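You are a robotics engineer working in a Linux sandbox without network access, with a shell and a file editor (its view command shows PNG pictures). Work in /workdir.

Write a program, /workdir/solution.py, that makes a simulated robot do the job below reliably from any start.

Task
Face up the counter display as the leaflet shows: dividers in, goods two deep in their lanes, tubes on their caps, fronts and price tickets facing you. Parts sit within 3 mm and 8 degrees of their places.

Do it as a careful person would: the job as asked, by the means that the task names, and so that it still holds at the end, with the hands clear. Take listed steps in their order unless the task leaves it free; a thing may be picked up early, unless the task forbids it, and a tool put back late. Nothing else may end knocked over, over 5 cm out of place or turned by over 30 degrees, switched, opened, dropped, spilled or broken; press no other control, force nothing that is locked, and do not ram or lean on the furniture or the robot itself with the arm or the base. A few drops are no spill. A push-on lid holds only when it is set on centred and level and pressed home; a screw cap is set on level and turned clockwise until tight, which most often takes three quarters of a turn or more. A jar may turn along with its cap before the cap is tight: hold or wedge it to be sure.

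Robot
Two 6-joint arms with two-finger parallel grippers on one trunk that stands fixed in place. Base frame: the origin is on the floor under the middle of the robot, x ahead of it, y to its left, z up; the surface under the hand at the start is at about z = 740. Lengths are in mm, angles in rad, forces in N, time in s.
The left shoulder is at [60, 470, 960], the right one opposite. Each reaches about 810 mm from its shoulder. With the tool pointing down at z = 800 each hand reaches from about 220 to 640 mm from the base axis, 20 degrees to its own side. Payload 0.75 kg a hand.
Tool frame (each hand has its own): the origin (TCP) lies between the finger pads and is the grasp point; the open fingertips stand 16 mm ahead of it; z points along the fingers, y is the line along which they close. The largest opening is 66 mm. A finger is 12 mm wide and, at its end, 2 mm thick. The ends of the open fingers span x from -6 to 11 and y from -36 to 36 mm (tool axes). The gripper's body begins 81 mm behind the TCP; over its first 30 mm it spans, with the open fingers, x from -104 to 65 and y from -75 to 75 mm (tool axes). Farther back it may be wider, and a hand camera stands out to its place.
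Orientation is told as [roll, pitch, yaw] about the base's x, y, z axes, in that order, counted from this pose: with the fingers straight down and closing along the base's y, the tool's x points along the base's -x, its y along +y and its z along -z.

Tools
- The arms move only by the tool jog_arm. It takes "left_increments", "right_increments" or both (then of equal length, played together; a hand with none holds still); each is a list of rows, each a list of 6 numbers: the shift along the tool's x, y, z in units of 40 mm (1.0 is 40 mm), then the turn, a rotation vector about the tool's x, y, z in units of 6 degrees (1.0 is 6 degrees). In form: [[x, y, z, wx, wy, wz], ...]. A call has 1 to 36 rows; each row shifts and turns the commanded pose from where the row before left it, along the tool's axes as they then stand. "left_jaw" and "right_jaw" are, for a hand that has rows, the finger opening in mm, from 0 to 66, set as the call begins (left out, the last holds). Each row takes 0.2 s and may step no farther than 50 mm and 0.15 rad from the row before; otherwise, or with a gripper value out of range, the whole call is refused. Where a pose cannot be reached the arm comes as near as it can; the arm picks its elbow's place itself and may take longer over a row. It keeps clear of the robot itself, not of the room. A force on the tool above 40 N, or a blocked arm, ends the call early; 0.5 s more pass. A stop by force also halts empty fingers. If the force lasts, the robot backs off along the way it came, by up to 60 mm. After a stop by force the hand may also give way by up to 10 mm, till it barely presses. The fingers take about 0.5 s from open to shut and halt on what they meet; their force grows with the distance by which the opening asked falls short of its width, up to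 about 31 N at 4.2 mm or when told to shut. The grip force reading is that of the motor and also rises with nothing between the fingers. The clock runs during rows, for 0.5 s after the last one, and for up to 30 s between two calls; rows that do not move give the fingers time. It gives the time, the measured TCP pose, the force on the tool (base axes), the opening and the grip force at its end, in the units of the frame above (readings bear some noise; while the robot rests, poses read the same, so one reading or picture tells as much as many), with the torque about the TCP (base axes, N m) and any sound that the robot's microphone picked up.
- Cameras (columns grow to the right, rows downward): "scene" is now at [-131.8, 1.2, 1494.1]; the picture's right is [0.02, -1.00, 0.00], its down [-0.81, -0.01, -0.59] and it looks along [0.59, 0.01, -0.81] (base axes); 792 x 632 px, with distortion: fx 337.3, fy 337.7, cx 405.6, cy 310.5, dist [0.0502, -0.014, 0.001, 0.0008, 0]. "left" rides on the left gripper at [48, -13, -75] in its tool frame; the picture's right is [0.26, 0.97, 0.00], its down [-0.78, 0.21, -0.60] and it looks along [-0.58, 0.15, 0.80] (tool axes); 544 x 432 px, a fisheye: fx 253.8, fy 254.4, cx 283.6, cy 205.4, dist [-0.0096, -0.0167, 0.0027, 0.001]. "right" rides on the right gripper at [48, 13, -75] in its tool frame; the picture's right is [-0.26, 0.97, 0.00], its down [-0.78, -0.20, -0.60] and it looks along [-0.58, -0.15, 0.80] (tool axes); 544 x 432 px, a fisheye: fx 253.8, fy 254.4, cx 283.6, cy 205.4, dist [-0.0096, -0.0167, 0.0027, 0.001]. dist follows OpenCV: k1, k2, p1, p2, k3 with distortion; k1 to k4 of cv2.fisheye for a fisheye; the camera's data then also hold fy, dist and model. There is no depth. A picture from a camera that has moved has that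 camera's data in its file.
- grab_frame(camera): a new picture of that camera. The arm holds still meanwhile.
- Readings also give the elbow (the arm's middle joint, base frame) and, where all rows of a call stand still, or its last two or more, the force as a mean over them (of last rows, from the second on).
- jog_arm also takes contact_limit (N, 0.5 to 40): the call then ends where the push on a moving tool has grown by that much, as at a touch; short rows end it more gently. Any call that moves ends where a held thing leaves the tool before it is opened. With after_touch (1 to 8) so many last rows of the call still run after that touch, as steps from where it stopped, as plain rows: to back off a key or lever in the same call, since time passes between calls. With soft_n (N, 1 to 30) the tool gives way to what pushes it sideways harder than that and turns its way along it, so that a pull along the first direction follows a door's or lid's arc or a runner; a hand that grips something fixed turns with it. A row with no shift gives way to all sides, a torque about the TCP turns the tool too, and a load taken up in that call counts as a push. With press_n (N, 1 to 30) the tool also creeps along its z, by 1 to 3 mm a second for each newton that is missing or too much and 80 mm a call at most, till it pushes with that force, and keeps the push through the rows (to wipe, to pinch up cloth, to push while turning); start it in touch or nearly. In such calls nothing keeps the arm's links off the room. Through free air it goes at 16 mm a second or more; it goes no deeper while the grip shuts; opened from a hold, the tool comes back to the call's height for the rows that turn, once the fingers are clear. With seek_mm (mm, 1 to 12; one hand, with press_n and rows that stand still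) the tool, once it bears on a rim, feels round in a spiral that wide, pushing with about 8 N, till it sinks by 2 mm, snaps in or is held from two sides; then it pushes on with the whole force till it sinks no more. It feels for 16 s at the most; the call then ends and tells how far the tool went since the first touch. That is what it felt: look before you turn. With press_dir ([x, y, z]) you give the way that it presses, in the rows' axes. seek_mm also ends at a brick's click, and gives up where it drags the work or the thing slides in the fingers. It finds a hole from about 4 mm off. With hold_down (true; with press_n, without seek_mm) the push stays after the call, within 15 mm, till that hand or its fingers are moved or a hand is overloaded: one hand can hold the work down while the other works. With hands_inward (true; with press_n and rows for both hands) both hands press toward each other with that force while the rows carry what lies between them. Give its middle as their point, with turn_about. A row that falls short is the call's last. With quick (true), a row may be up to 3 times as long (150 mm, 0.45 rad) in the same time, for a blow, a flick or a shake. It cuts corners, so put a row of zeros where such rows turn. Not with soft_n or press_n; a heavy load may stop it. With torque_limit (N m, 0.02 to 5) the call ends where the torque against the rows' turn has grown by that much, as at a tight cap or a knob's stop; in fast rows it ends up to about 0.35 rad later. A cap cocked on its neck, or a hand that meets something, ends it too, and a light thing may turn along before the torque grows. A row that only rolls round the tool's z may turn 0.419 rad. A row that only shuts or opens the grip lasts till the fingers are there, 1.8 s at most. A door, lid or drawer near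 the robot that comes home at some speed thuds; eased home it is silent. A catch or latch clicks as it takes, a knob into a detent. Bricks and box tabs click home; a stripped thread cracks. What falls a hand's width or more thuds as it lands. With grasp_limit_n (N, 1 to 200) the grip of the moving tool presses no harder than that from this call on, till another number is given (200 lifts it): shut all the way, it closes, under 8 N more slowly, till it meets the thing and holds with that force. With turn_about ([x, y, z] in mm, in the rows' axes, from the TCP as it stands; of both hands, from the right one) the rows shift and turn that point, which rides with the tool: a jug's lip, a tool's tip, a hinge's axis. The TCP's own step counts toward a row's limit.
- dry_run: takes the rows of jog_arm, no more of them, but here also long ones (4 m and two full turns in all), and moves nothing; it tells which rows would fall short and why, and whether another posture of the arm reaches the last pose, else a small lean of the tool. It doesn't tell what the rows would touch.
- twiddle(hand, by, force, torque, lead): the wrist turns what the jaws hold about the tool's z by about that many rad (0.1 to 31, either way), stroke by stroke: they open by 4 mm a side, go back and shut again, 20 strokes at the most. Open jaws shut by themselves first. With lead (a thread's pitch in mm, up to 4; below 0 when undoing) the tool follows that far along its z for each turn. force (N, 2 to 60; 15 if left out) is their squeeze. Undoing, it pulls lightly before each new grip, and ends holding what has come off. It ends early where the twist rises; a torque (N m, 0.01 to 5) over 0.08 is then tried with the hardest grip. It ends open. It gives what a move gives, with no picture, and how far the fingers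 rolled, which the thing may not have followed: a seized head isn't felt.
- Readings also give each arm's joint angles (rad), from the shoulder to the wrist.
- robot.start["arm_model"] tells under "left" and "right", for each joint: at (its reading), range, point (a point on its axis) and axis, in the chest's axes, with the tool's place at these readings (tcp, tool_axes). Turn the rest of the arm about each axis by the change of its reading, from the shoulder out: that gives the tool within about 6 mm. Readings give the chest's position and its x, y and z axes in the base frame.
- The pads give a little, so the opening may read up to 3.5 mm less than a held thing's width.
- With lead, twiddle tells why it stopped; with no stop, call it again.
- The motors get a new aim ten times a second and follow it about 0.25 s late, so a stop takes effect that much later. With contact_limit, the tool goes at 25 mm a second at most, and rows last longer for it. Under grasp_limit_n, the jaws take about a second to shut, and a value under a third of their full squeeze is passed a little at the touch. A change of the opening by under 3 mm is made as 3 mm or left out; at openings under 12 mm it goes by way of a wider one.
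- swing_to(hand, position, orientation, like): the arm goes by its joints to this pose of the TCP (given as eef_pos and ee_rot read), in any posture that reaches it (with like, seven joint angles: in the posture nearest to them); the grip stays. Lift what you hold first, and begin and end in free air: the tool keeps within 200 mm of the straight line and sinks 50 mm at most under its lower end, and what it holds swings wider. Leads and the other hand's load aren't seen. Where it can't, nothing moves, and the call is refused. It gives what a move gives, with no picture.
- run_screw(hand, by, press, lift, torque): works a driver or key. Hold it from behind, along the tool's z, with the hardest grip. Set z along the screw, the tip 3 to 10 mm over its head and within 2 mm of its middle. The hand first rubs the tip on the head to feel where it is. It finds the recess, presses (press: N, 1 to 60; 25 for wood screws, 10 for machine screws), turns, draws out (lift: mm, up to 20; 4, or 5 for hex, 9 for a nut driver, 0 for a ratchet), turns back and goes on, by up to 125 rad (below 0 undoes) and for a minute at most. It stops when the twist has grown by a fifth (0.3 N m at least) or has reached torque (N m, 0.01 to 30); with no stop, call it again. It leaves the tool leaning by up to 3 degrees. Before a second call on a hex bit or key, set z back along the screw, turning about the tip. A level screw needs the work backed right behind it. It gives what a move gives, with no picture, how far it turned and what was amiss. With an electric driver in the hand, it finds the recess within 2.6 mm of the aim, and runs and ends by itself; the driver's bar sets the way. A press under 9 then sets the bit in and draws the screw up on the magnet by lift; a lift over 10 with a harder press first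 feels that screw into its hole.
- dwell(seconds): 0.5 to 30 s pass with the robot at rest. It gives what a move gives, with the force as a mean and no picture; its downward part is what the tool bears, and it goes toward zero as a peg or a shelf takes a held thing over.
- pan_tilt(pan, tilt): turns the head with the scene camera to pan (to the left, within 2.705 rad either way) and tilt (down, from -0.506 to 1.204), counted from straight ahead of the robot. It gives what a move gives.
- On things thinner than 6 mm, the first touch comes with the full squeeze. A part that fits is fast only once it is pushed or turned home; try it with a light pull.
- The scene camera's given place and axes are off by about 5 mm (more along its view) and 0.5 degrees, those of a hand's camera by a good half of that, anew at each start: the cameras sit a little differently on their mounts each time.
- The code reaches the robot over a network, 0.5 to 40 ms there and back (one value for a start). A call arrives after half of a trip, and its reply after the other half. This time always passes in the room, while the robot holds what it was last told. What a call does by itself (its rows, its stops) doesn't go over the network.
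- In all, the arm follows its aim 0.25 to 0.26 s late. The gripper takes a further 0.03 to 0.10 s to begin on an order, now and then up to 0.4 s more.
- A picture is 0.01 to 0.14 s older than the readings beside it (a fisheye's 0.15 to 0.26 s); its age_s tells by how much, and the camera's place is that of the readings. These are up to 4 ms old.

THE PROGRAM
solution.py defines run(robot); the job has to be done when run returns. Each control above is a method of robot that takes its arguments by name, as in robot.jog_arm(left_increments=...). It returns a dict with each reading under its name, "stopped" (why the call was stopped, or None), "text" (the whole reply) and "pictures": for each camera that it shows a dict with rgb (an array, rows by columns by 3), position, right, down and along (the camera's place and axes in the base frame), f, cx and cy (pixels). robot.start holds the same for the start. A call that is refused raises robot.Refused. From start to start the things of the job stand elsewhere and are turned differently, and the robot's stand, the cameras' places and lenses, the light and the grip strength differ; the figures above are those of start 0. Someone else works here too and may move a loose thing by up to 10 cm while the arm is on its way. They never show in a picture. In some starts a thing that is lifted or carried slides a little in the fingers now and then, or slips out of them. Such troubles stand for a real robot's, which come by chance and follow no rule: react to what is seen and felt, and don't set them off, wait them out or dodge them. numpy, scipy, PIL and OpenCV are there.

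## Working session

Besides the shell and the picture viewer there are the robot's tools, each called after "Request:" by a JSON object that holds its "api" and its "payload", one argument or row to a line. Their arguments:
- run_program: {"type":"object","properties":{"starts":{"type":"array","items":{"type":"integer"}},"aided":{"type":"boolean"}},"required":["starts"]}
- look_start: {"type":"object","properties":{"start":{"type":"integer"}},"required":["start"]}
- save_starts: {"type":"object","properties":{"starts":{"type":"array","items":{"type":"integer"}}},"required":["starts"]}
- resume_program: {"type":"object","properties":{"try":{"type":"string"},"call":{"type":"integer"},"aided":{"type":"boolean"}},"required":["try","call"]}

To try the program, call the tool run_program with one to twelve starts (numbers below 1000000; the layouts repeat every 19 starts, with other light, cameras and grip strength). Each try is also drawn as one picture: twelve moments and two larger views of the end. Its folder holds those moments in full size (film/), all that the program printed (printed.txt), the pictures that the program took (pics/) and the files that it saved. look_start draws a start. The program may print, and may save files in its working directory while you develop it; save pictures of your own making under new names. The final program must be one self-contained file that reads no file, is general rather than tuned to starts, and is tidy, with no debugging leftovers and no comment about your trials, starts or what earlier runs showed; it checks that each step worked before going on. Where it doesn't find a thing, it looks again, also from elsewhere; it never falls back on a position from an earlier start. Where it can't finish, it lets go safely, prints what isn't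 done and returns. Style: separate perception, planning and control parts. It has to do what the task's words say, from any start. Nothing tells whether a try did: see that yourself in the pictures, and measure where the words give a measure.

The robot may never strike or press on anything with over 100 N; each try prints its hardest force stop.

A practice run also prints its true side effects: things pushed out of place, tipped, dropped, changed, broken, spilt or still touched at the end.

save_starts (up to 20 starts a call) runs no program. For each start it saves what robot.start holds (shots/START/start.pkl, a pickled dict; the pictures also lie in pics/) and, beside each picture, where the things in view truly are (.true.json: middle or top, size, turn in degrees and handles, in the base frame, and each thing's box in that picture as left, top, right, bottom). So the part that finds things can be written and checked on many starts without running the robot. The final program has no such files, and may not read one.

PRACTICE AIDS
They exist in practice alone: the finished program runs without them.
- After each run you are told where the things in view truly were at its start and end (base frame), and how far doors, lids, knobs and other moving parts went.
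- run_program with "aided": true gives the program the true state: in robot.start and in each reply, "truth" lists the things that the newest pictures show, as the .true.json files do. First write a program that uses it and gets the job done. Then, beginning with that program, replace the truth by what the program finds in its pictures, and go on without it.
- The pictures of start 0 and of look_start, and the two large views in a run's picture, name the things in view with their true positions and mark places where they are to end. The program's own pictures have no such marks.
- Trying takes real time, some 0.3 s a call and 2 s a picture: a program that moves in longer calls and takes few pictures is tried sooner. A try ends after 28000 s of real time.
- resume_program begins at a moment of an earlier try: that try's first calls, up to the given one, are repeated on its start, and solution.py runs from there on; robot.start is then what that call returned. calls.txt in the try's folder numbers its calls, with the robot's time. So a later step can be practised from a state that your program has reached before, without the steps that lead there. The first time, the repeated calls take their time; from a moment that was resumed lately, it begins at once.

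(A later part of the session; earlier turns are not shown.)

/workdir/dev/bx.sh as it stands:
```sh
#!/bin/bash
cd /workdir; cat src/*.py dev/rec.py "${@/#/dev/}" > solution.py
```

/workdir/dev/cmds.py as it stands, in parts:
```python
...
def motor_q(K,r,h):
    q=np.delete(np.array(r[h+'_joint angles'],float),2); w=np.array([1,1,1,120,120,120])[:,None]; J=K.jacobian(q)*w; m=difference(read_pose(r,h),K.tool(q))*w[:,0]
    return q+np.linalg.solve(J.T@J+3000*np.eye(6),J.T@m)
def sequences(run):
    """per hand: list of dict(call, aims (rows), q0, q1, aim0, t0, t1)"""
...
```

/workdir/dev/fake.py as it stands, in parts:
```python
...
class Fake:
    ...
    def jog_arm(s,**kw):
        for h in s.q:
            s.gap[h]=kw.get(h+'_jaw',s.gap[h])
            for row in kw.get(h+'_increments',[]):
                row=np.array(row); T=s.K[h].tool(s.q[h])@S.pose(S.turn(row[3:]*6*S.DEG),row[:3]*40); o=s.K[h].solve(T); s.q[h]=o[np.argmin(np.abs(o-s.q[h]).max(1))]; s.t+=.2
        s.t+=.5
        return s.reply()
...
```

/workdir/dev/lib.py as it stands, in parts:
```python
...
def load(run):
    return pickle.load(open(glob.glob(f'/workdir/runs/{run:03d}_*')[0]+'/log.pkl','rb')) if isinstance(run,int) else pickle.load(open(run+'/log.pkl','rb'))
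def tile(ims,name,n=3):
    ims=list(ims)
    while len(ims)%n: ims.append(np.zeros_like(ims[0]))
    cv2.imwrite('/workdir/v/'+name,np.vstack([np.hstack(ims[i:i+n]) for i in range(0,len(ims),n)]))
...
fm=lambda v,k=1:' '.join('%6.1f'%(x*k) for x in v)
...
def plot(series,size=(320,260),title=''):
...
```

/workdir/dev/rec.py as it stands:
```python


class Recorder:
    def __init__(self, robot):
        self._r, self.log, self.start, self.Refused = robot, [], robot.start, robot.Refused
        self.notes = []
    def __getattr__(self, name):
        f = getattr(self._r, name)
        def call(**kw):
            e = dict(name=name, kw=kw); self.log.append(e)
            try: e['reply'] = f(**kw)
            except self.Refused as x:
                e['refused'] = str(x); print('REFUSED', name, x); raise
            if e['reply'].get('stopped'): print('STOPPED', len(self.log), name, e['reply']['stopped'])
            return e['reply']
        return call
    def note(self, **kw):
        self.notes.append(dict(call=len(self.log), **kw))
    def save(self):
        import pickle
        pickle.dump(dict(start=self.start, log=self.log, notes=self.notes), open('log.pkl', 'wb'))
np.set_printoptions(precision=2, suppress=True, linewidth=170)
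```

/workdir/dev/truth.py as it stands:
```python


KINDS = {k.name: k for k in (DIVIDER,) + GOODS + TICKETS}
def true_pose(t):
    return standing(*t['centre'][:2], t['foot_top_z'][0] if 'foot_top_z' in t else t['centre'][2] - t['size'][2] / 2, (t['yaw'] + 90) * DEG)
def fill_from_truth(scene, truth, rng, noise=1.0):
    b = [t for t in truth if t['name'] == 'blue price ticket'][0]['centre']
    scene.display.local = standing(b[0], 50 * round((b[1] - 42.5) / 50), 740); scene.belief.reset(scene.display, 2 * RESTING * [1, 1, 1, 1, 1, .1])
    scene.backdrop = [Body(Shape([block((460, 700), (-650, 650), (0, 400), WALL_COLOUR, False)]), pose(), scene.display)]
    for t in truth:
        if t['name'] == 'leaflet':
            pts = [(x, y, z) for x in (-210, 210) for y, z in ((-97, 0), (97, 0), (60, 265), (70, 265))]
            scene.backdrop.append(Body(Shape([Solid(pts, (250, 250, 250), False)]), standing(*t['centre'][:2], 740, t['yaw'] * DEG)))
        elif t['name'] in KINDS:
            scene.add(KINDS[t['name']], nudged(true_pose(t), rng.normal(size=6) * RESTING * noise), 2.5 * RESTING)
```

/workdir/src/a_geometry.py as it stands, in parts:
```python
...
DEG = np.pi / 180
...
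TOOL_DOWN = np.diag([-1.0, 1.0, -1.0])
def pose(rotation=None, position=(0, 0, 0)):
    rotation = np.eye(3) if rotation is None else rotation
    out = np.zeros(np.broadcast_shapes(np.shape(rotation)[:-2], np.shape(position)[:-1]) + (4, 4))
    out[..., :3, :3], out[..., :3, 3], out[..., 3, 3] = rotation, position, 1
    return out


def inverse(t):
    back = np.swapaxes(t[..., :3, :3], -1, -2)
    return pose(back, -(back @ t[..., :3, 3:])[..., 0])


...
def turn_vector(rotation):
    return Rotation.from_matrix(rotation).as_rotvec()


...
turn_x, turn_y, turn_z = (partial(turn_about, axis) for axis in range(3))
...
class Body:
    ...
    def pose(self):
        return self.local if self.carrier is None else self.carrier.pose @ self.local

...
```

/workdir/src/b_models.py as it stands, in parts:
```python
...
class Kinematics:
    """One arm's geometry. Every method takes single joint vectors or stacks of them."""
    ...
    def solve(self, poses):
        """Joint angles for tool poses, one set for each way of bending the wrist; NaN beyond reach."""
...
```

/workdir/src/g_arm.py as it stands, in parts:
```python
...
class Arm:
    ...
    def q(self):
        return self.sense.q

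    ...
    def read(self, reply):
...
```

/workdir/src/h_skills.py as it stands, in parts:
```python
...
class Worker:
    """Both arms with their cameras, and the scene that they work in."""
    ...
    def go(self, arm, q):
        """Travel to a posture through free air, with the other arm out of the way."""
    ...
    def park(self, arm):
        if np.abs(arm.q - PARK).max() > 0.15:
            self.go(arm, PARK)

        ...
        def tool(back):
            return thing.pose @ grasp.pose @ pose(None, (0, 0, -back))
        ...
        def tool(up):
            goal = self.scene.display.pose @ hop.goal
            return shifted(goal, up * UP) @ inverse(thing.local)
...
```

View /workdir/v/a.png

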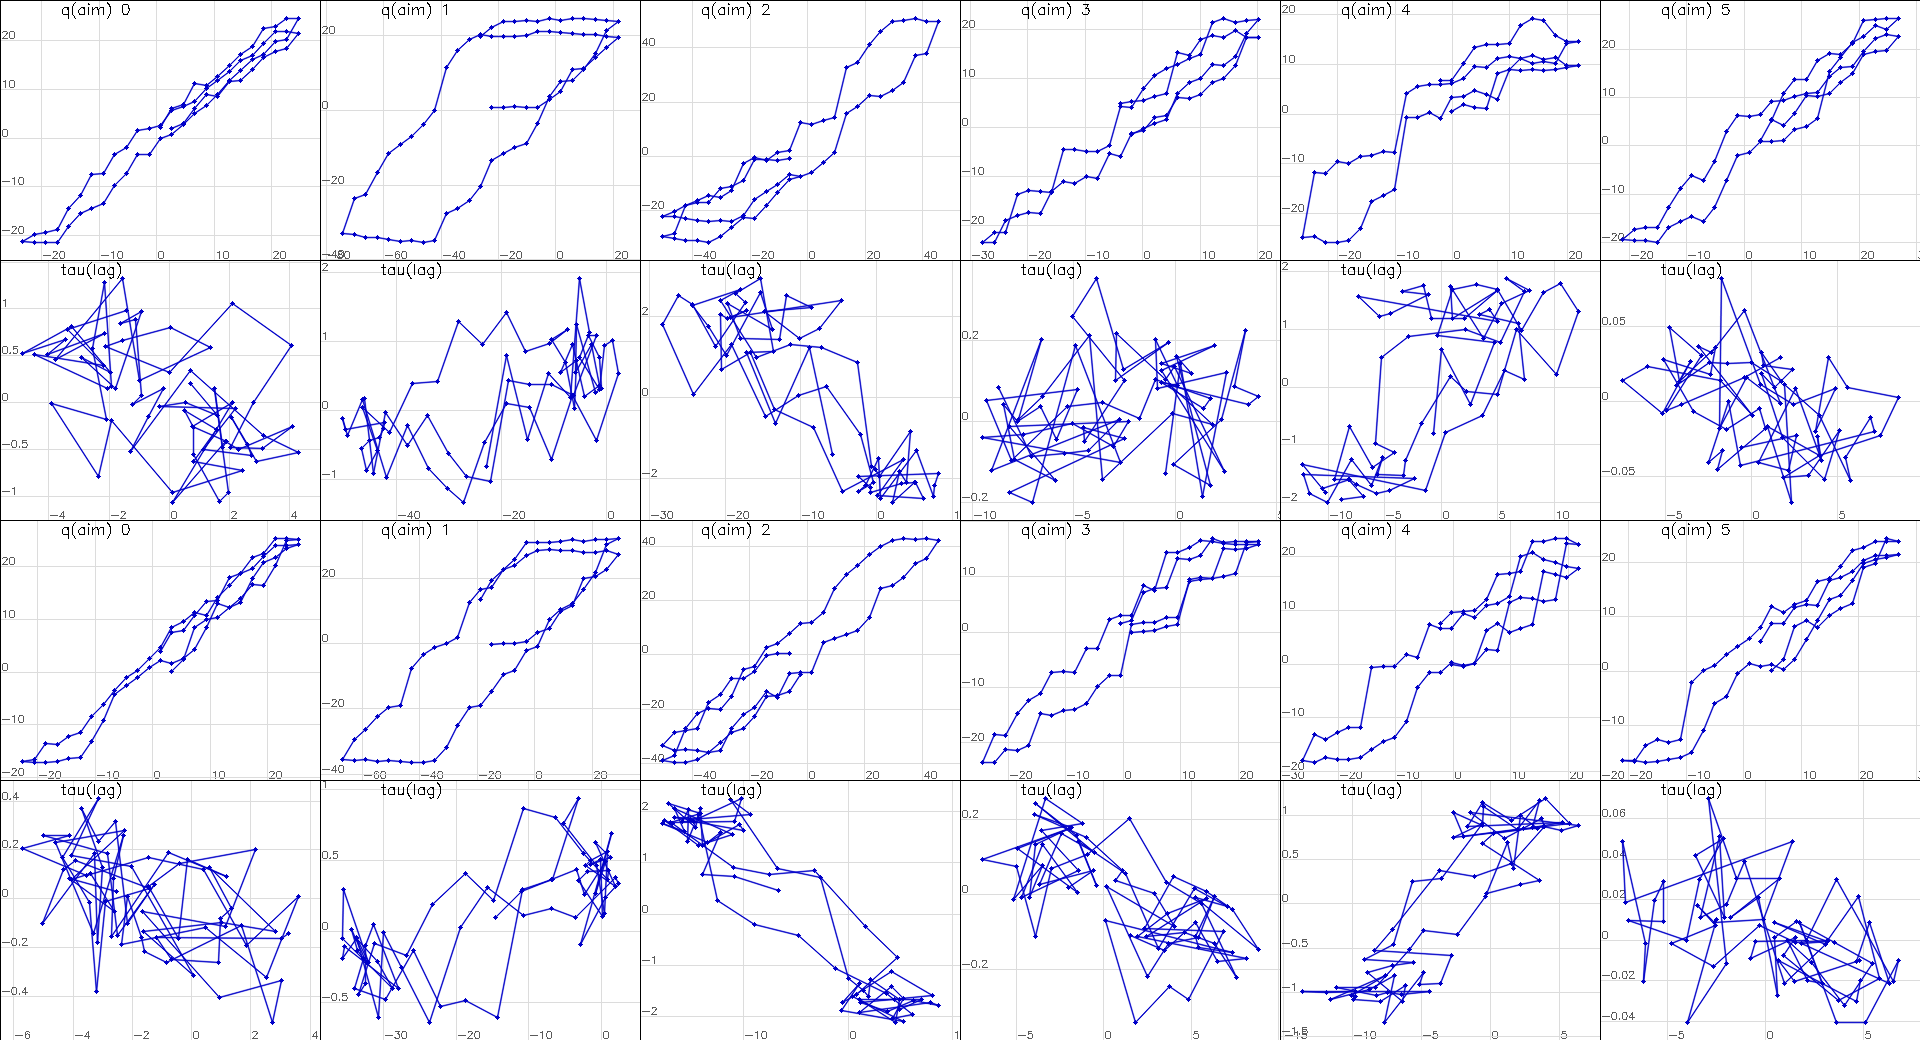

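```bash
cd /workdir/dev; cat > st2.py <<'EOF'
exec(open('cmds.py').read())
L=load(8); S=sequences(8)['right']; K=Kinematics('right')
marks=[n['call'] for n in L['notes']]; ims=[]
for n in range(2):
    s=[x for x in S if marks[2*n]<x['call']<=marks[2*n+1]]
    A=K.tool(np.array([x['aims'][-1] for x in s])); C=np.c_[A[:,:3,3],Rotation.from_matrix(A[:,:3,:3]@TOOL_DOWN).as_euler('xyz')*1e3]
    R=np.array([np.r_[L['log'][x['call']-1]['reply']['right_eef_pos'],np.array(L['log'][x['call']-1]['reply']['right_ee_rot'])*1e3] for x in s])
    ims+=[plot([(C[:,j],R[:,j])],title='read(cmd) %d'%j,size=(420,340)) for j in range(6)]
tile(ims,'a.png',3)
print(L['log'][20]['reply']['text'])
EOF
OMP_NUM_THREADS=1 python st2.py
```

```text
t: 27.8
left_eef_pos: [255.9, 603.9, 1131.7]
left_ee_rot: [0.0, -0.335, 0.6]
left_force: [0.2, 1.1, -0.4]
left_moment: [-0.01, 0.02, 0.02]
left_finger_gap: 66.0
left_grasp_force: 0.0
left_joint angles: [-0.599, -0.592, 0.0, 1.899, 0.0, 1.499, 0.002]
left_elbow: [-38.1, 402.9, 1242.1]
right_eef_pos: [526.1, -137.3, 1026.2]
right_ee_rot: [0.023, -0.482, -0.009]
right_force: [-0.4, 0.0, -0.4]
right_moment: [0.09, -0.13, 0.02]
right_finger_gap: 66.0
right_grasp_force: 0.1
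right_joint angles: [0.723, 0.508, 0.0, 1.031, -0.314, 1.232, 0.773]
right_elbow: [208.0, -339.1, 1192.9]
right joints allow a turn about the tool's z of: [2.269, -3.84]
chest position: [0.0, -0.1, 960.2]
chest axes: [[1.0, 0.0, 0.0], [0.0, 1.0, 0.0], [0.0, 0.0, 1.0]]
head pan, tilt: [-0.131, 0.77]
```

View /workdir/v/a.png

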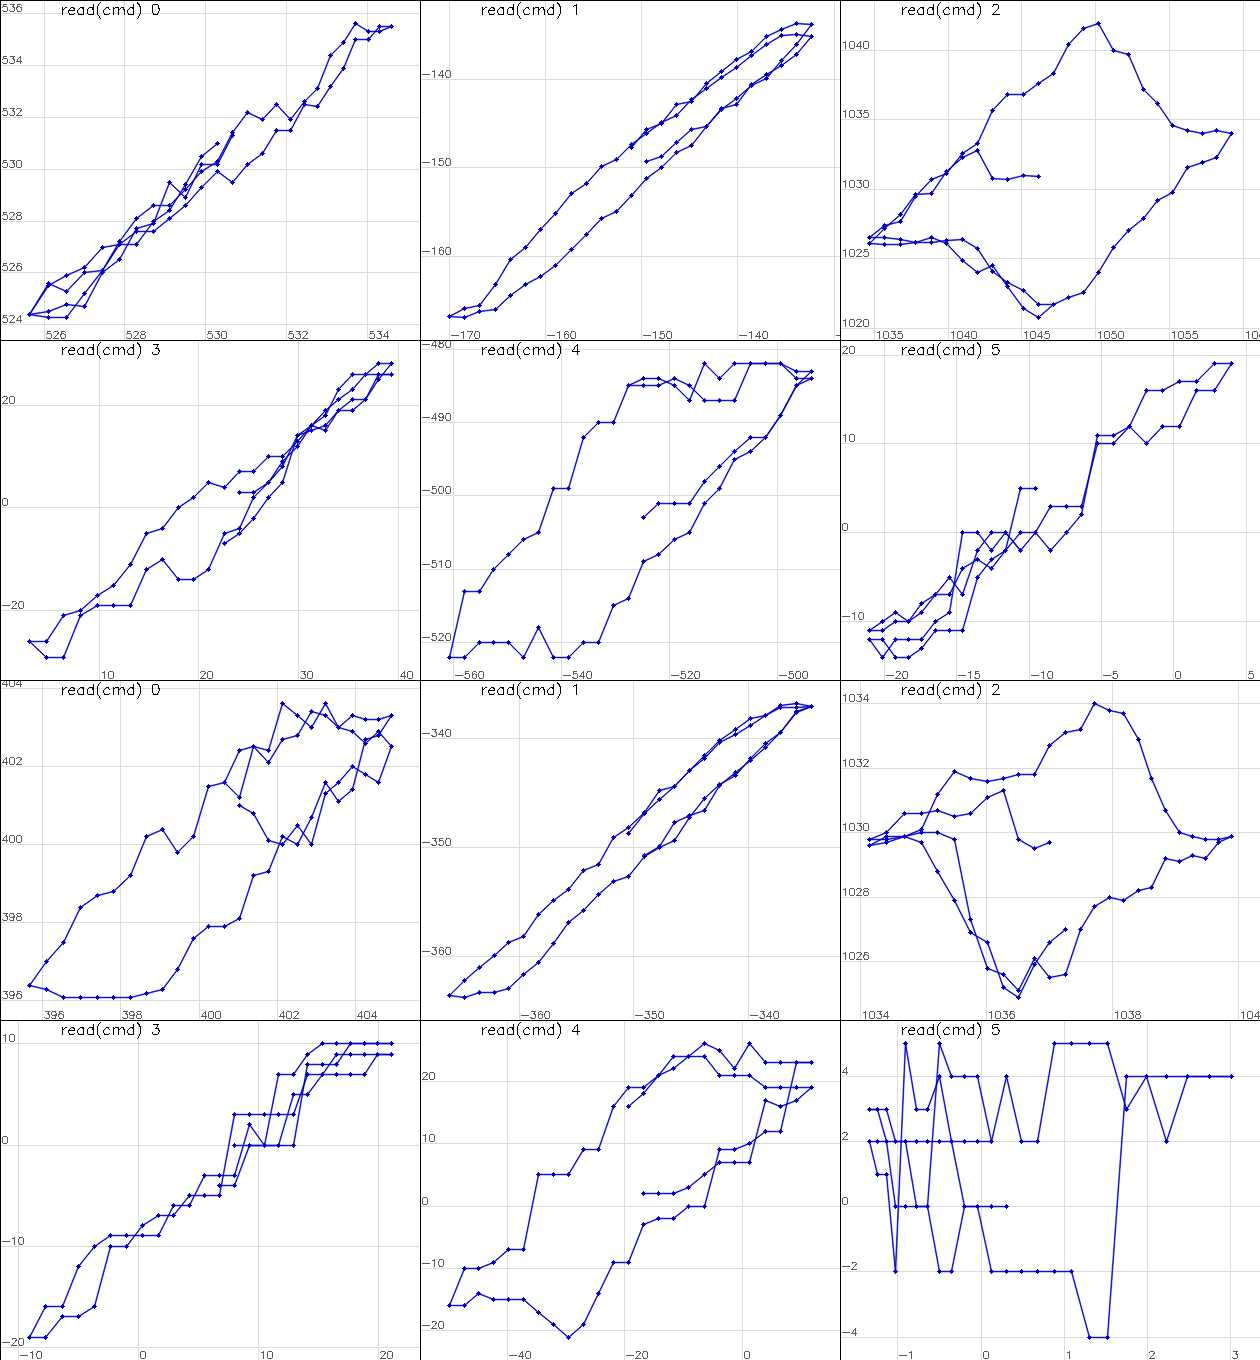

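```bash
cd /workdir/dev; cat > st3.py <<'EOF'
exec(open('cmds.py').read())
from scipy.optimize import least_squares
L=load(8); S=sequences(8)['right']; K=Kinematics('right')
marks=[n['call'] for n in L['notes']]; ims=[]
def quant(A,dp,dr,mode='euler'):
    T=K.tool(A); p=T[:,:3,3]; p=np.round(p/dp)*dp if dp else p; R=T[:,:3,:3]
    if dr:
        if mode=='euler': R=Rotation.from_euler('xyz',np.round(Rotation.from_matrix(R@TOOL_DOWN).as_euler('xyz')/dr)*dr).as_matrix()@TOOL_DOWN
        if mode=='rotvec': R=Rotation.from_rotvec(np.round(Rotation.from_matrix(R@TOOL_DOWN).as_rotvec()/dr)*dr).as_matrix()@TOOL_DOWN
    return K.solve(pose(R,p))[:,0]
for dp,dr,mode in [(0,0,''),(1,0,''),(0,.01,'euler'),(1,.01,'euler'),(.1,.01,'euler'),(1,.01,'rotvec'),(1,.001,'euler'),(1,.005,'euler')]:
  for n in range(2):
    s=[x for x in S if marks[2*n]<x['call']<=marks[2*n+1]]
    A=quant(np.array([x['aims'][-1] for x in s]),dp,dr,mode); Q=np.array([x['q1'] for x in s]); Q0=np.array([x['q0'] for x in s]); out=[]; ps=[]
    for j in range(6):
        def res(p):
            e=(A[:,j]-Q0[:,j])*1e3+p[0]; c=np.clip(e,-p[1],p[1]); return (e-c)*p[2]+c*p[3]-(Q[:,j]-Q0[:,j])*1e3
        r=least_squares(res,[np.mean(Q[:,j]-A[:,j])*1e3,[2,18,8,4,4,4][j],.9,.03]); out.append(r.fun.std()); ps.append(r.x)
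    print(dp,dr,mode,n,np.array(out))
    if (dp,dr,mode)==(1,.01,'euler'):
        print(np.array(ps).T); ims+=[plot([((A[:,j]-Q0[0,j])*1e3,(Q[:,j]-Q0[0,j])*1e3)],title='q(aim) %d'%j) for j in range(6)]
tile(ims,'a.png',6)
EOF
OMP_NUM_THREADS=1 python st3.py
```

```text
0 0  0 [1.07 1.72 3.23 1.68 2.68 1.87]
0 0  1 [1.22 1.54 2.12 1.62 2.   1.67]
1 0  0 [1.06 1.84 3.47 1.73 2.78 1.91]
1 0  1 [1.34 1.79 2.56 1.63 2.09 1.46]
0 0.01 euler 0 [1.19 1.76 3.36 2.21 2.92 2.15]
0 0.01 euler 1 [1.34 1.83 2.47 2.14 2.32 1.76]
1 0.01 euler 0 [1.19 1.79 3.42 2.22 2.92 2.17]
[[-0.03 23.71  9.53  3.61  1.83 -0.48]
 [ 0.33 13.91  7.97 -0.98  2.46  3.24]
 [ 0.32  0.29  0.11  0.28  0.07  0.21]
 [ 2.31  0.02  0.35  0.54  0.41  0.36]]
1 0.01 euler 1 [1.43 1.95 2.57 2.14 2.37 1.72]
[[ 1.54 16.26  6.26 -1.31  2.23  0.04]
 [ 2.19 15.7  17.28  2.91 12.49  4.88]
 [ 0.35  0.59  2.11  0.37  2.04  0.53]
 [ 0.57  0.07  0.25  0.16  0.17  0.27]]
0.1 0.01 euler 0 [1.19 1.76 3.36 2.21 2.92 2.15]
0.1 0.01 euler 1 [1.34 1.85 2.48 2.14 2.32 1.77]
1 0.01 rotvec 0 [1.12 2.04 3.65 2.25 3.06 2.3 ]
1 0.01 rotvec 1 [1.39 1.94 2.56 2.16 2.36 1.69]
1 0.001 euler 0 [1.06 1.85 3.48 1.81 2.5  1.94]
1 0.001 euler 1 [1.33 1.77 2.51 1.68 2.07 1.46]
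1 0.005 euler 0 [1.06 1.92 3.42 2.03 2.79 1.97]
1 0.005 euler 1 [1.33 1.83 2.52 1.82 2.22 1.51]
```

```bash
cd /workdir/dev; cat > st4.py <<'EOF'
exec(open('cmds.py').read())
L=load(8); S=sequences(8)['right']; K=Kinematics('right')
marks=[n['call'] for n in L['notes']]; ims=[]
for n in range(1):
    s=[x for x in S if marks[2*n]<x['call']<=marks[2*n+1]]
    A=np.array([x['aims'][-1] for x in s]); T=K.tool(A); C=np.c_[T[:,:3,3],Rotation.from_matrix(T[:,:3,:3]@TOOL_DOWN).as_euler('xyz')*1e3]
    J=np.array([np.delete(L['log'][x['call']-1]['reply']['right_joint angles'],2) for x in s])
    for i,x in enumerate(s):
        print(x['call'],fm(C[i]),'|',fm(x['q1']-x['aims'][-1],1e3),'| dq',' '.join('%3.0f'%v for v in (J[i]-J[i-1])*1e3))
print(L['log'][2]['kw'],L['log'][3]['name'])
for i,e in enumerate(L['log'][:6]): print(i,e['name'],{k:v for k,v in e['kw'].items() if 'incr' not in k})
EOF
OMP_NUM_THREADS=1 python st4.py | cut -c1-220
```

```text
6  530.3 -149.5 1046.1   24.0 -524.8  -10.6 |   -0.7   22.9    5.8    0.5    0.7    0.6 | dq   0 -19   7  -5  -7   4
7  529.9 -147.9 1045.1   25.5 -521.9  -11.6 |   -1.6   19.0    8.9   -0.3   -0.0   -2.6 | dq   2   0   0   0   1   0
8  529.5 -146.4 1044.1   27.0 -519.1  -12.6 |   -0.6   15.2   13.4   -1.4   -2.6   -2.2 | dq   1   0   0   2   0   2
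9  529.1 -144.8 1043.0   28.4 -516.3  -13.6 |    0.3   11.0   17.2   -2.5   -4.7   -0.4 | dq   4   0   0   2   0   3
10  528.7 -143.2 1042.0   29.9 -513.5  -14.6 |   -2.2    7.0   13.6    0.8    0.3   -2.6 | dq   0   0  -9   3   7   0
11  528.3 -141.7 1041.0   31.3 -510.7  -15.5 |   -1.1    5.2   15.3    1.0   -1.0   -4.1 | dq   2   3  -1   4   0   2
12  527.9 -140.1 1039.9   32.7 -507.8  -16.5 |   -2.8    3.3   18.6   -0.1   -3.1   -3.8 | dq   1   2   0   0   0   2
13  527.4 -138.6 1038.9   34.0 -505.0  -17.4 |   -2.6    5.3   17.3    0.7   -5.0   -4.0 | dq   2   5  -7   3   0   1
14  527.0 -137.0 1037.8   35.4 -502.1  -18.3 |   -2.1    1.5   21.3   -1.4   -7.1   -1.9 | dq   2   0   0   0   0   4
15  526.6 -135.4 1036.8   36.7 -499.3  -19.2 |   -2.9    0.4   24.3   -1.8   -9.0   -3.3 | dq   2   4   0   2   0   2
16  526.1 -133.9 1035.7   38.0 -496.5  -20.1 |   -4.3   -1.0   26.2    1.0  -10.5   -5.1 | dq   1   2  -2   3   2   1
17  525.6 -132.3 1034.7   39.3 -493.6  -21.0 |   -3.2   -2.2   28.3    1.8  -12.1   -4.2 | dq   2   3  -4   4   0   2
18  526.1 -133.9 1035.7   38.0 -496.5  -20.1 |   -0.7    2.0   24.2    3.6  -10.2   -1.8 | dq   2   0   0   0   0   0
19  526.6 -135.4 1036.8   36.7 -499.3  -19.2 |    1.3    6.6   19.2    5.3   -6.6   -0.6 | dq  -2   2   0   0   0   0
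20  527.0 -137.0 1037.8   35.4 -502.1  -18.3 |    0.7   10.6   14.7    8.1   -5.0   -1.3 | dq  -2   0   0   0   0  -3
21  527.4 -138.6 1038.9   34.0 -505.0  -17.4 |    0.2   14.8   10.3    9.3   -2.2   -2.4 | dq  -1   0   0   0   0  -4
22  527.9 -140.1 1039.9   32.7 -507.8  -16.5 |    1.2   19.1    6.7    4.8   -0.8   -0.7 | dq  -2   0   0  -7   2   0
23  528.3 -141.7 1041.0   31.3 -510.7  -15.5 |    0.9   23.3    2.1    5.8    1.7   -0.6 | dq  -2   0   0  -2   0  -2
24  528.7 -143.2 1042.0   29.9 -513.5  -14.6 |    1.1   27.2    0.4    6.6    3.2   -1.7 | dq  -2   0   2   0   0  -3
25  529.1 -144.8 1043.0   28.4 -516.3  -13.6 |    1.6   30.4    2.5    7.8    3.4   -0.0 | dq  -1   0   5  -2  -2   0
26  529.5 -146.4 1044.1   27.0 -519.1  -12.6 |    0.9   34.0    1.4    8.5    5.6    1.4 | dq  -4   0   4   0   0  -2
27  529.9 -147.9 1045.1   25.5 -521.9  -11.6 |    1.8   38.0   -0.2    7.9    5.2    2.4 | dq   0  -2   2  -3  -3   0
28  530.3 -149.5 1046.1   24.0 -524.8  -10.6 |    2.9   42.0   -0.5    5.9    6.2    4.4 | dq  -2   0   5  -4  -2   0
29  530.7 -151.1 1047.1   22.5 -527.6   -9.5 |    2.0   46.5   -5.2    8.2    7.9    3.6 | dq  -3   0   0   0   0  -3
30  531.0 -152.6 1048.2   21.0 -530.4   -8.5 |    3.2   49.3   -7.5    2.3   10.1    5.2 | dq   0   0   0  -8   0   0
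31  531.4 -154.2 1049.2   19.5 -533.2   -7.4 |    4.9   50.3   -7.7    3.1   11.7    7.5 | dq   0  -3   5   0  -2   0
32  531.8 -155.8 1050.2   17.9 -535.9   -6.4 |    3.4   49.7   -8.2    5.1   12.2    6.0 | dq  -4  -6   4   0   0  -4
33  532.1 -157.4 1051.2   16.3 -538.7   -5.3 |    4.0   42.3    2.3    7.5    2.3    1.8 | dq  -1 -10  12   0 -10  -5
34  532.4 -158.9 1052.2   14.7 -541.5   -4.2 |    2.1   42.5    0.9    9.5    4.6   -0.0 | dq  -4  -4   3   0  -2  -4
35  532.8 -160.5 1053.2   13.1 -544.3   -3.1 |    3.8   43.4    0.8    2.7    5.8    3.1 | dq  -2  -3   4  -9   0   0
36  533.1 -162.1 1054.2   11.5 -547.1   -1.9 |    1.5   45.2   -3.3    4.9    7.5    2.3 | dq  -3  -4   2   0   0  -3
37  533.4 -163.7 1055.2    9.8 -549.8   -0.8 |    1.0   46.8   -5.2    7.0    8.1    0.4 | dq  -2  -1   0   0   0  -3
38  533.7 -165.3 1056.2    8.1 -552.6    0.4 |   -1.4   45.7   -6.2    8.2   10.5   -1.7 | dq  -5  -4   3   0   0  -4
39  534.0 -166.8 1057.2    6.4 -555.3    1.6 |   -0.0   43.7   -0.2    2.5   10.3    0.3 | dq   0  -7   9  -9  -3   0
40  534.3 -168.4 1058.2    4.7 -558.1    2.8 |    1.6   46.6   -3.6    4.5   12.3    1.9 | dq   0   0   2   0   0   0
41  534.6 -170.0 1059.2    3.0 -560.8    4.0 |    2.1   41.3    4.5    4.5    1.4    1.7 | dq  -2 -10  12   0 -13  -3
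42  534.3 -168.4 1058.2    4.7 -558.1    2.8 |   -0.0   37.0    8.4    2.5   -0.4   -0.5 | dq   0   0   0   0   0   0
43  534.0 -166.8 1057.2    6.4 -555.3    1.6 |   -2.1   32.3   13.4    5.1   -3.7   -2.5 | dq   0  -2   0   4  -1   0
44  533.7 -165.3 1056.2    8.1 -552.6    0.4 |   -4.1   28.3   16.7    3.9   -5.6   -4.9 | dq   0   0   0   1   1   0
45  533.4 -163.7 1055.2    9.8 -549.8   -0.8 |   -2.8   23.7   20.5    2.5   -7.3   -3.7 | dq   4   0   0   0   0   3
46  533.1 -162.1 1054.2   11.5 -547.1   -1.9 |   -2.0   19.1   20.6    0.3   -6.8   -4.5 | dq   1   0  -5   0   2   2
47  532.8 -160.5 1053.2   13.1 -544.3   -3.1 |   -3.1   15.4   19.7    2.9   -3.4   -5.6 | dq   2   0  -4   4   4   0
48  532.4 -158.9 1052.2   14.7 -541.5   -4.2 |   -4.1   10.9   17.3    2.9   -4.3   -8.5 | dq   0   0  -7   2   3   0
49  532.1 -157.4 1051.2   16.3 -538.7   -5.3 |   -2.3    7.5   19.3    0.5   -5.0   -7.5 | dq   4   0  -2   0   0   3
50  531.8 -155.8 1050.2   17.9 -535.9   -6.4 |   -1.9   10.6    4.7    0.0    7.3   -3.9 | dq   3   7 -19   1  16   5
51  531.4 -154.2 1049.2   19.5 -533.2   -7.4 |   -0.1    7.9    7.5   -2.4    5.4   -0.9 | dq   4   2   0   0   0   4
52  531.0 -152.6 1048.2   21.0 -530.4   -8.5 |   -2.1    6.2   10.2    0.6    4.5   -2.3 | dq   0   2  -2   6   0   2
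53  530.7 -151.1 1047.1   22.5 -527.6   -9.5 |   -0.8    5.8   14.8   -1.9    1.1   -1.9 | dq   3   3   0   0   0   1
54  530.3 -149.5 1046.1   24.0 -524.8  -10.6 |   -1.9    8.8    8.6    0.7    3.4   -4.0 | dq   2   7  -8   3   3   0
55  529.9 -147.9 1045.1   25.5 -521.9  -11.6 |   -1.8    6.6   11.9   -0.8    1.6   -5.7 | dq   2   2  -2   0   0   0
56  529.5 -146.4 1044.1   27.0 -519.1  -12.6 |   -1.5    4.2   12.8   -0.1    0.9   -5.4 | dq   1   1  -2   4   0   2
57  529.1 -144.8 1043.0   28.4 -516.3  -13.6 |   -2.0    1.5   17.9   -1.7   -2.1   -6.9 | dq   2   2   0   0   0   2
58  528.7 -143.2 1042.0   29.9 -513.5  -14.6 |   -1.7    2.8   19.7    0.1   -5.0   -7.1 | dq   2   5  -3   3   0   2
59  528.3 -141.7 1041.0   31.3 -510.7  -15.5 |   -0.8    6.0   13.7   -2.3   -1.0    0.6 | dq   3   7  -9   0   7  10
60  527.9 -140.1 1039.9   32.7 -507.8  -16.5 |   -0.8    5.9   15.3   -3.5   -0.8    1.4 | dq   2   4  -2   0   0   2
61  527.4 -138.6 1038.9   34.0 -505.0  -17.4 |   -0.5    2.1   19.8   -2.9   -3.7    2.5 | dq   2   0   0   4   0   3
62  527.0 -137.0 1037.8   35.4 -502.1  -18.3 |   -1.6    1.1   22.2   -4.1   -5.3    1.7 | dq   2   3  -2   1   0   2
63  526.6 -135.4 1036.8   36.7 -499.3  -19.2 |   -0.8    1.3   24.3   -3.6   -7.8    2.0 | dq   1   6  -1   2   0   2
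64  526.1 -133.9 1035.7   38.0 -496.5  -20.1 |   -2.4    3.5   18.0    0.2   -5.8   -0.8 | dq   2   5 -11   5   4   0
65  525.6 -132.3 1034.7   39.3 -493.6  -21.0 |   -0.1    1.9   20.6   -1.9   -7.3   -0.5 | dq   4   2  -1   0   1   2
66  526.1 -133.9 1035.7   38.0 -496.5  -20.1 |    1.9    6.4   15.9    0.1   -5.3    1.5 | dq   0   1   0   0   0   0
67  526.6 -135.4 1036.8   36.7 -499.3  -19.2 |    2.3   10.6   11.4    3.6   -2.1    3.4 | dq  -2   0   0   2   0   0
68  527.0 -137.0 1037.8   35.4 -502.1  -18.3 |    3.9   14.8    7.2    4.2    2.9    5.1 | dq   0   0  -2   0   4  -2
69  527.4 -138.6 1038.9   34.0 -505.0  -17.4 |    2.1   18.7    2.5    6.5    5.3    2.4 | dq  -4   0   0   0   0  -5
70  527.9 -140.1 1039.9   32.7 -507.8  -16.5 |    2.5   22.3    0.7    7.7    5.8    2.1 | dq  -1   0   2  -2  -2  -2
71  528.3 -141.7 1041.0   31.3 -510.7  -15.5 |    2.1   26.8    0.2    6.6    4.2    4.2 | dq  -4   0   3  -3  -3   0
72  528.7 -143.2 1042.0   29.9 -513.5  -14.6 |    1.9   30.1   -0.3    9.1    6.1    4.8 | dq  -2   0   3   0   0  -2
73  529.1 -144.8 1043.0   28.4 -516.3  -13.6 |    2.1   34.1   -4.4    2.8    8.1    2.9 | dq  -1   0   0  -9   0  -2
74  529.5 -146.4 1044.1   27.0 -519.1  -12.6 |    4.5   38.0   -3.9    4.3    9.5    5.0 | dq   0   0   4   0   0   0
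75  529.9 -147.9 1045.1   25.5 -521.9  -11.6 |    2.2   42.1   -3.1    5.4    8.2    4.1 | dq  -4   0   5   0  -4  -3
76  530.3 -149.5 1046.1   24.0 -524.8  -10.6 |    3.4   44.4   -2.1    7.1    6.9    0.4 | dq  -2  -1   5  -2  -3  -5
77  530.7 -151.1 1047.1   22.5 -527.6   -9.5 |    1.4   46.1   -5.0    8.7    8.9   -1.7 | dq  -3  -4   2   0   0  -6
{'hand': 'right', 'position': [297.67551428224357, -191.62295768856376, 1130.4480292928586], 'like': [0.8643820933347109, 0.04348850334962519, 0.0, 1.2812692850839111, -0.0005201939932624642, 1.8063384172873085, 0.860538
0 swing_to {'hand': 'left', 'position': [337.527353713765, 107.18015795613307, 1006.1558682628361], 'like': [0.9176111918005505, 0.332747836880404, 0.0, 1.2983261084647943, 0.00046972848531244544, 1.497212623758355, 0.91
1 jog_arm {}
2 swing_to {'hand': 'right', 'position': [297.67551428224357, -191.62295768856376, 1130.4480292928586], 'like': [0.8643820933347109, 0.04348850334962519, 0.0, 1.2812692850839111, -0.0005201939932624642, 1.806338417287308
3 jog_arm {}
4 jog_arm {}
5 jog_arm {}
```

```bash
cd /workdir; cat > dev/e7.py <<'EOF'


def run(robot):
    robot = Recorder(robot)
    try:
        w = Worker(robot); sc = w.scene
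        fill_from_truth(sc, robot.start['truth'], w.rng)
        for a in w.arms.values(): w.park(a)
        a = w.arms['right']
        goal = pose(turn_y(-0.3) @ TOOL_DOWN, (450, -300, 1030))
        q = a.model.solve(goal)[0]; w.go(a, q)
        for n, (axis, size) in enumerate([(5, 0.002), (3, 0.002), (4, 0.003), (1, 0.3), (0, 0.4)]):
            robot.note(kind='stairs', n=n, axis=axis, size=size)
            row = np.zeros(6); row[axis] = size / (40 if axis < 3 else 6 * DEG)
            for s in [1] * 24 + [-1] * 24:
                robot.jog_arm(right_increments=[(s * row).tolist()])
        robot.note(kind='end')
    except Trouble as e: print('TROUBLE', e)
    finally: robot.save()
EOF
dev/bx.sh truth.py spy.py e7.py
```

```text
(no output)
```

Request:
{"api": "run_program", "payload": {
  "starts": [2],
  "aided": true
}}

```text
start 2: the program ran to its end; ended at 194 s after 245 calls; force stops 0; side effects: none; picture: runs/009_start2/film.png
truly, at the start (base frame, mm): lane divider middle [436.0, 228.0, 767.0], turned -149.0 degrees; lane divider middle [401.0, -83.0, 767.0], turned -160.0 degrees; lane divider middle [307.0, -414.0, 767.0], turned 69.0 degrees; orange tube middle [488.0, 102.0, 835.0], turned -68.0 degrees; orange tube middle [423.0, -591.0, 835.0], turned 34.0 degrees; orange price ticket middle [358.0, -277.0, 770.0], turned -90.0 degrees; navy tube middle [586.0, -344.0, 840.0], turned -131.0 degrees; navy tube middle [311.0, 129.0, 840.0], turned -23.0 degrees; blue price ticket middle [358.0, -107.0, 770.0], turned -90.0 degrees; white tube middle [413.0, 346.0, 825.0], turned 69.0 degrees; white tube middle [551.0, -432.0, 825.0], turned -8.0 degrees; white price ticket middle [358.0, -22.0, 770.0],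 turned -90.0 degrees; green serum box middle [465.0, -403.0, 807.0], turned -104.0 degrees; green serum box middle [671.0, 195.0, 807.0], turned -48.0 degrees; green price ticket middle [358.0, -192.0, 770.0], turned -90.0 degrees
truly, at the end (base frame, mm): lane divider middle [436.0, 228.0, 767.0], turned -149.0 degrees; lane divider middle [401.0, -83.0, 767.0], turned -160.0 degrees; lane divider middle [307.0, -414.0, 767.0], turned 69.0 degrees; orange tube middle [488.0, 102.0, 835.0], turned -68.0 degrees; orange tube middle [423.0, -591.0, 835.0], turned 34.0 degrees; orange price ticket middle [358.0, -277.0, 770.0], turned -90.0 degrees; navy tube middle [586.0, -344.0, 840.0], turned -131.0 degrees; navy tube middle [311.0, 129.0, 840.0], turned -23.0 degrees; blue price ticket middle [358.0, -107.0, 770.0], turned -90.0 degrees; white tube middle [413.0, 346.0, 825.0], turned 69.0 degrees; white tube middle [551.0, -432.0, 825.0], turned -8.0 degrees; white price ticket middle [358.0, -22.0, 770.0], turned -90.0 degrees; green serum box middle [465.0, -403.0, 807.0], turned -104.0 degrees; green serum box middle [671.0, 195.0, 807.0], turned -48.0 degrees; green price ticket middle [358.0, -192.0, 770.0], turned -90.0 degrees; leaflet middle [791.0, -167.0, 873.0], turned -77.0 degrees
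```

```bash
cd /workdir/dev; cat > st5.py <<'EOF'
exec(open('cmds.py').read())
L=load(9); K=Kinematics('right'); N=L['notes']; ims=[]
for a,b in zip(N,N[1:]):
    R=[e['reply'] for e in L['log'][a['call']-1:b['call']]]; Q=np.array([motor_q(K,r,'right') for r in R]); T=K.tool(Q)
    cmd=np.r_[0,np.cumsum([1]*24+[-1]*24)]*a['size']*(1 if a['axis']<3 else 1e3)
    D=inverse(T[0])@T; D=np.c_[D[:,:3,3],turn_vector(D[:,:3,:3])*1e3]
    ims+=[plot([(cmd,D[:,a['axis']])],(500,380),'axis %d'%a['axis']),plot([(cmd,(Q-Q[0])[:,j]*1e3) for j in range(6)],(500,380),'joints b r g o p k'),plot([(cmd,D[:,j]) for j in range(3)],(500,380),'xyz')]
tile(ims,'a.png',3)
EOF
OMP_NUM_THREADS=1 python st5.py
```

```text
(no output)
```

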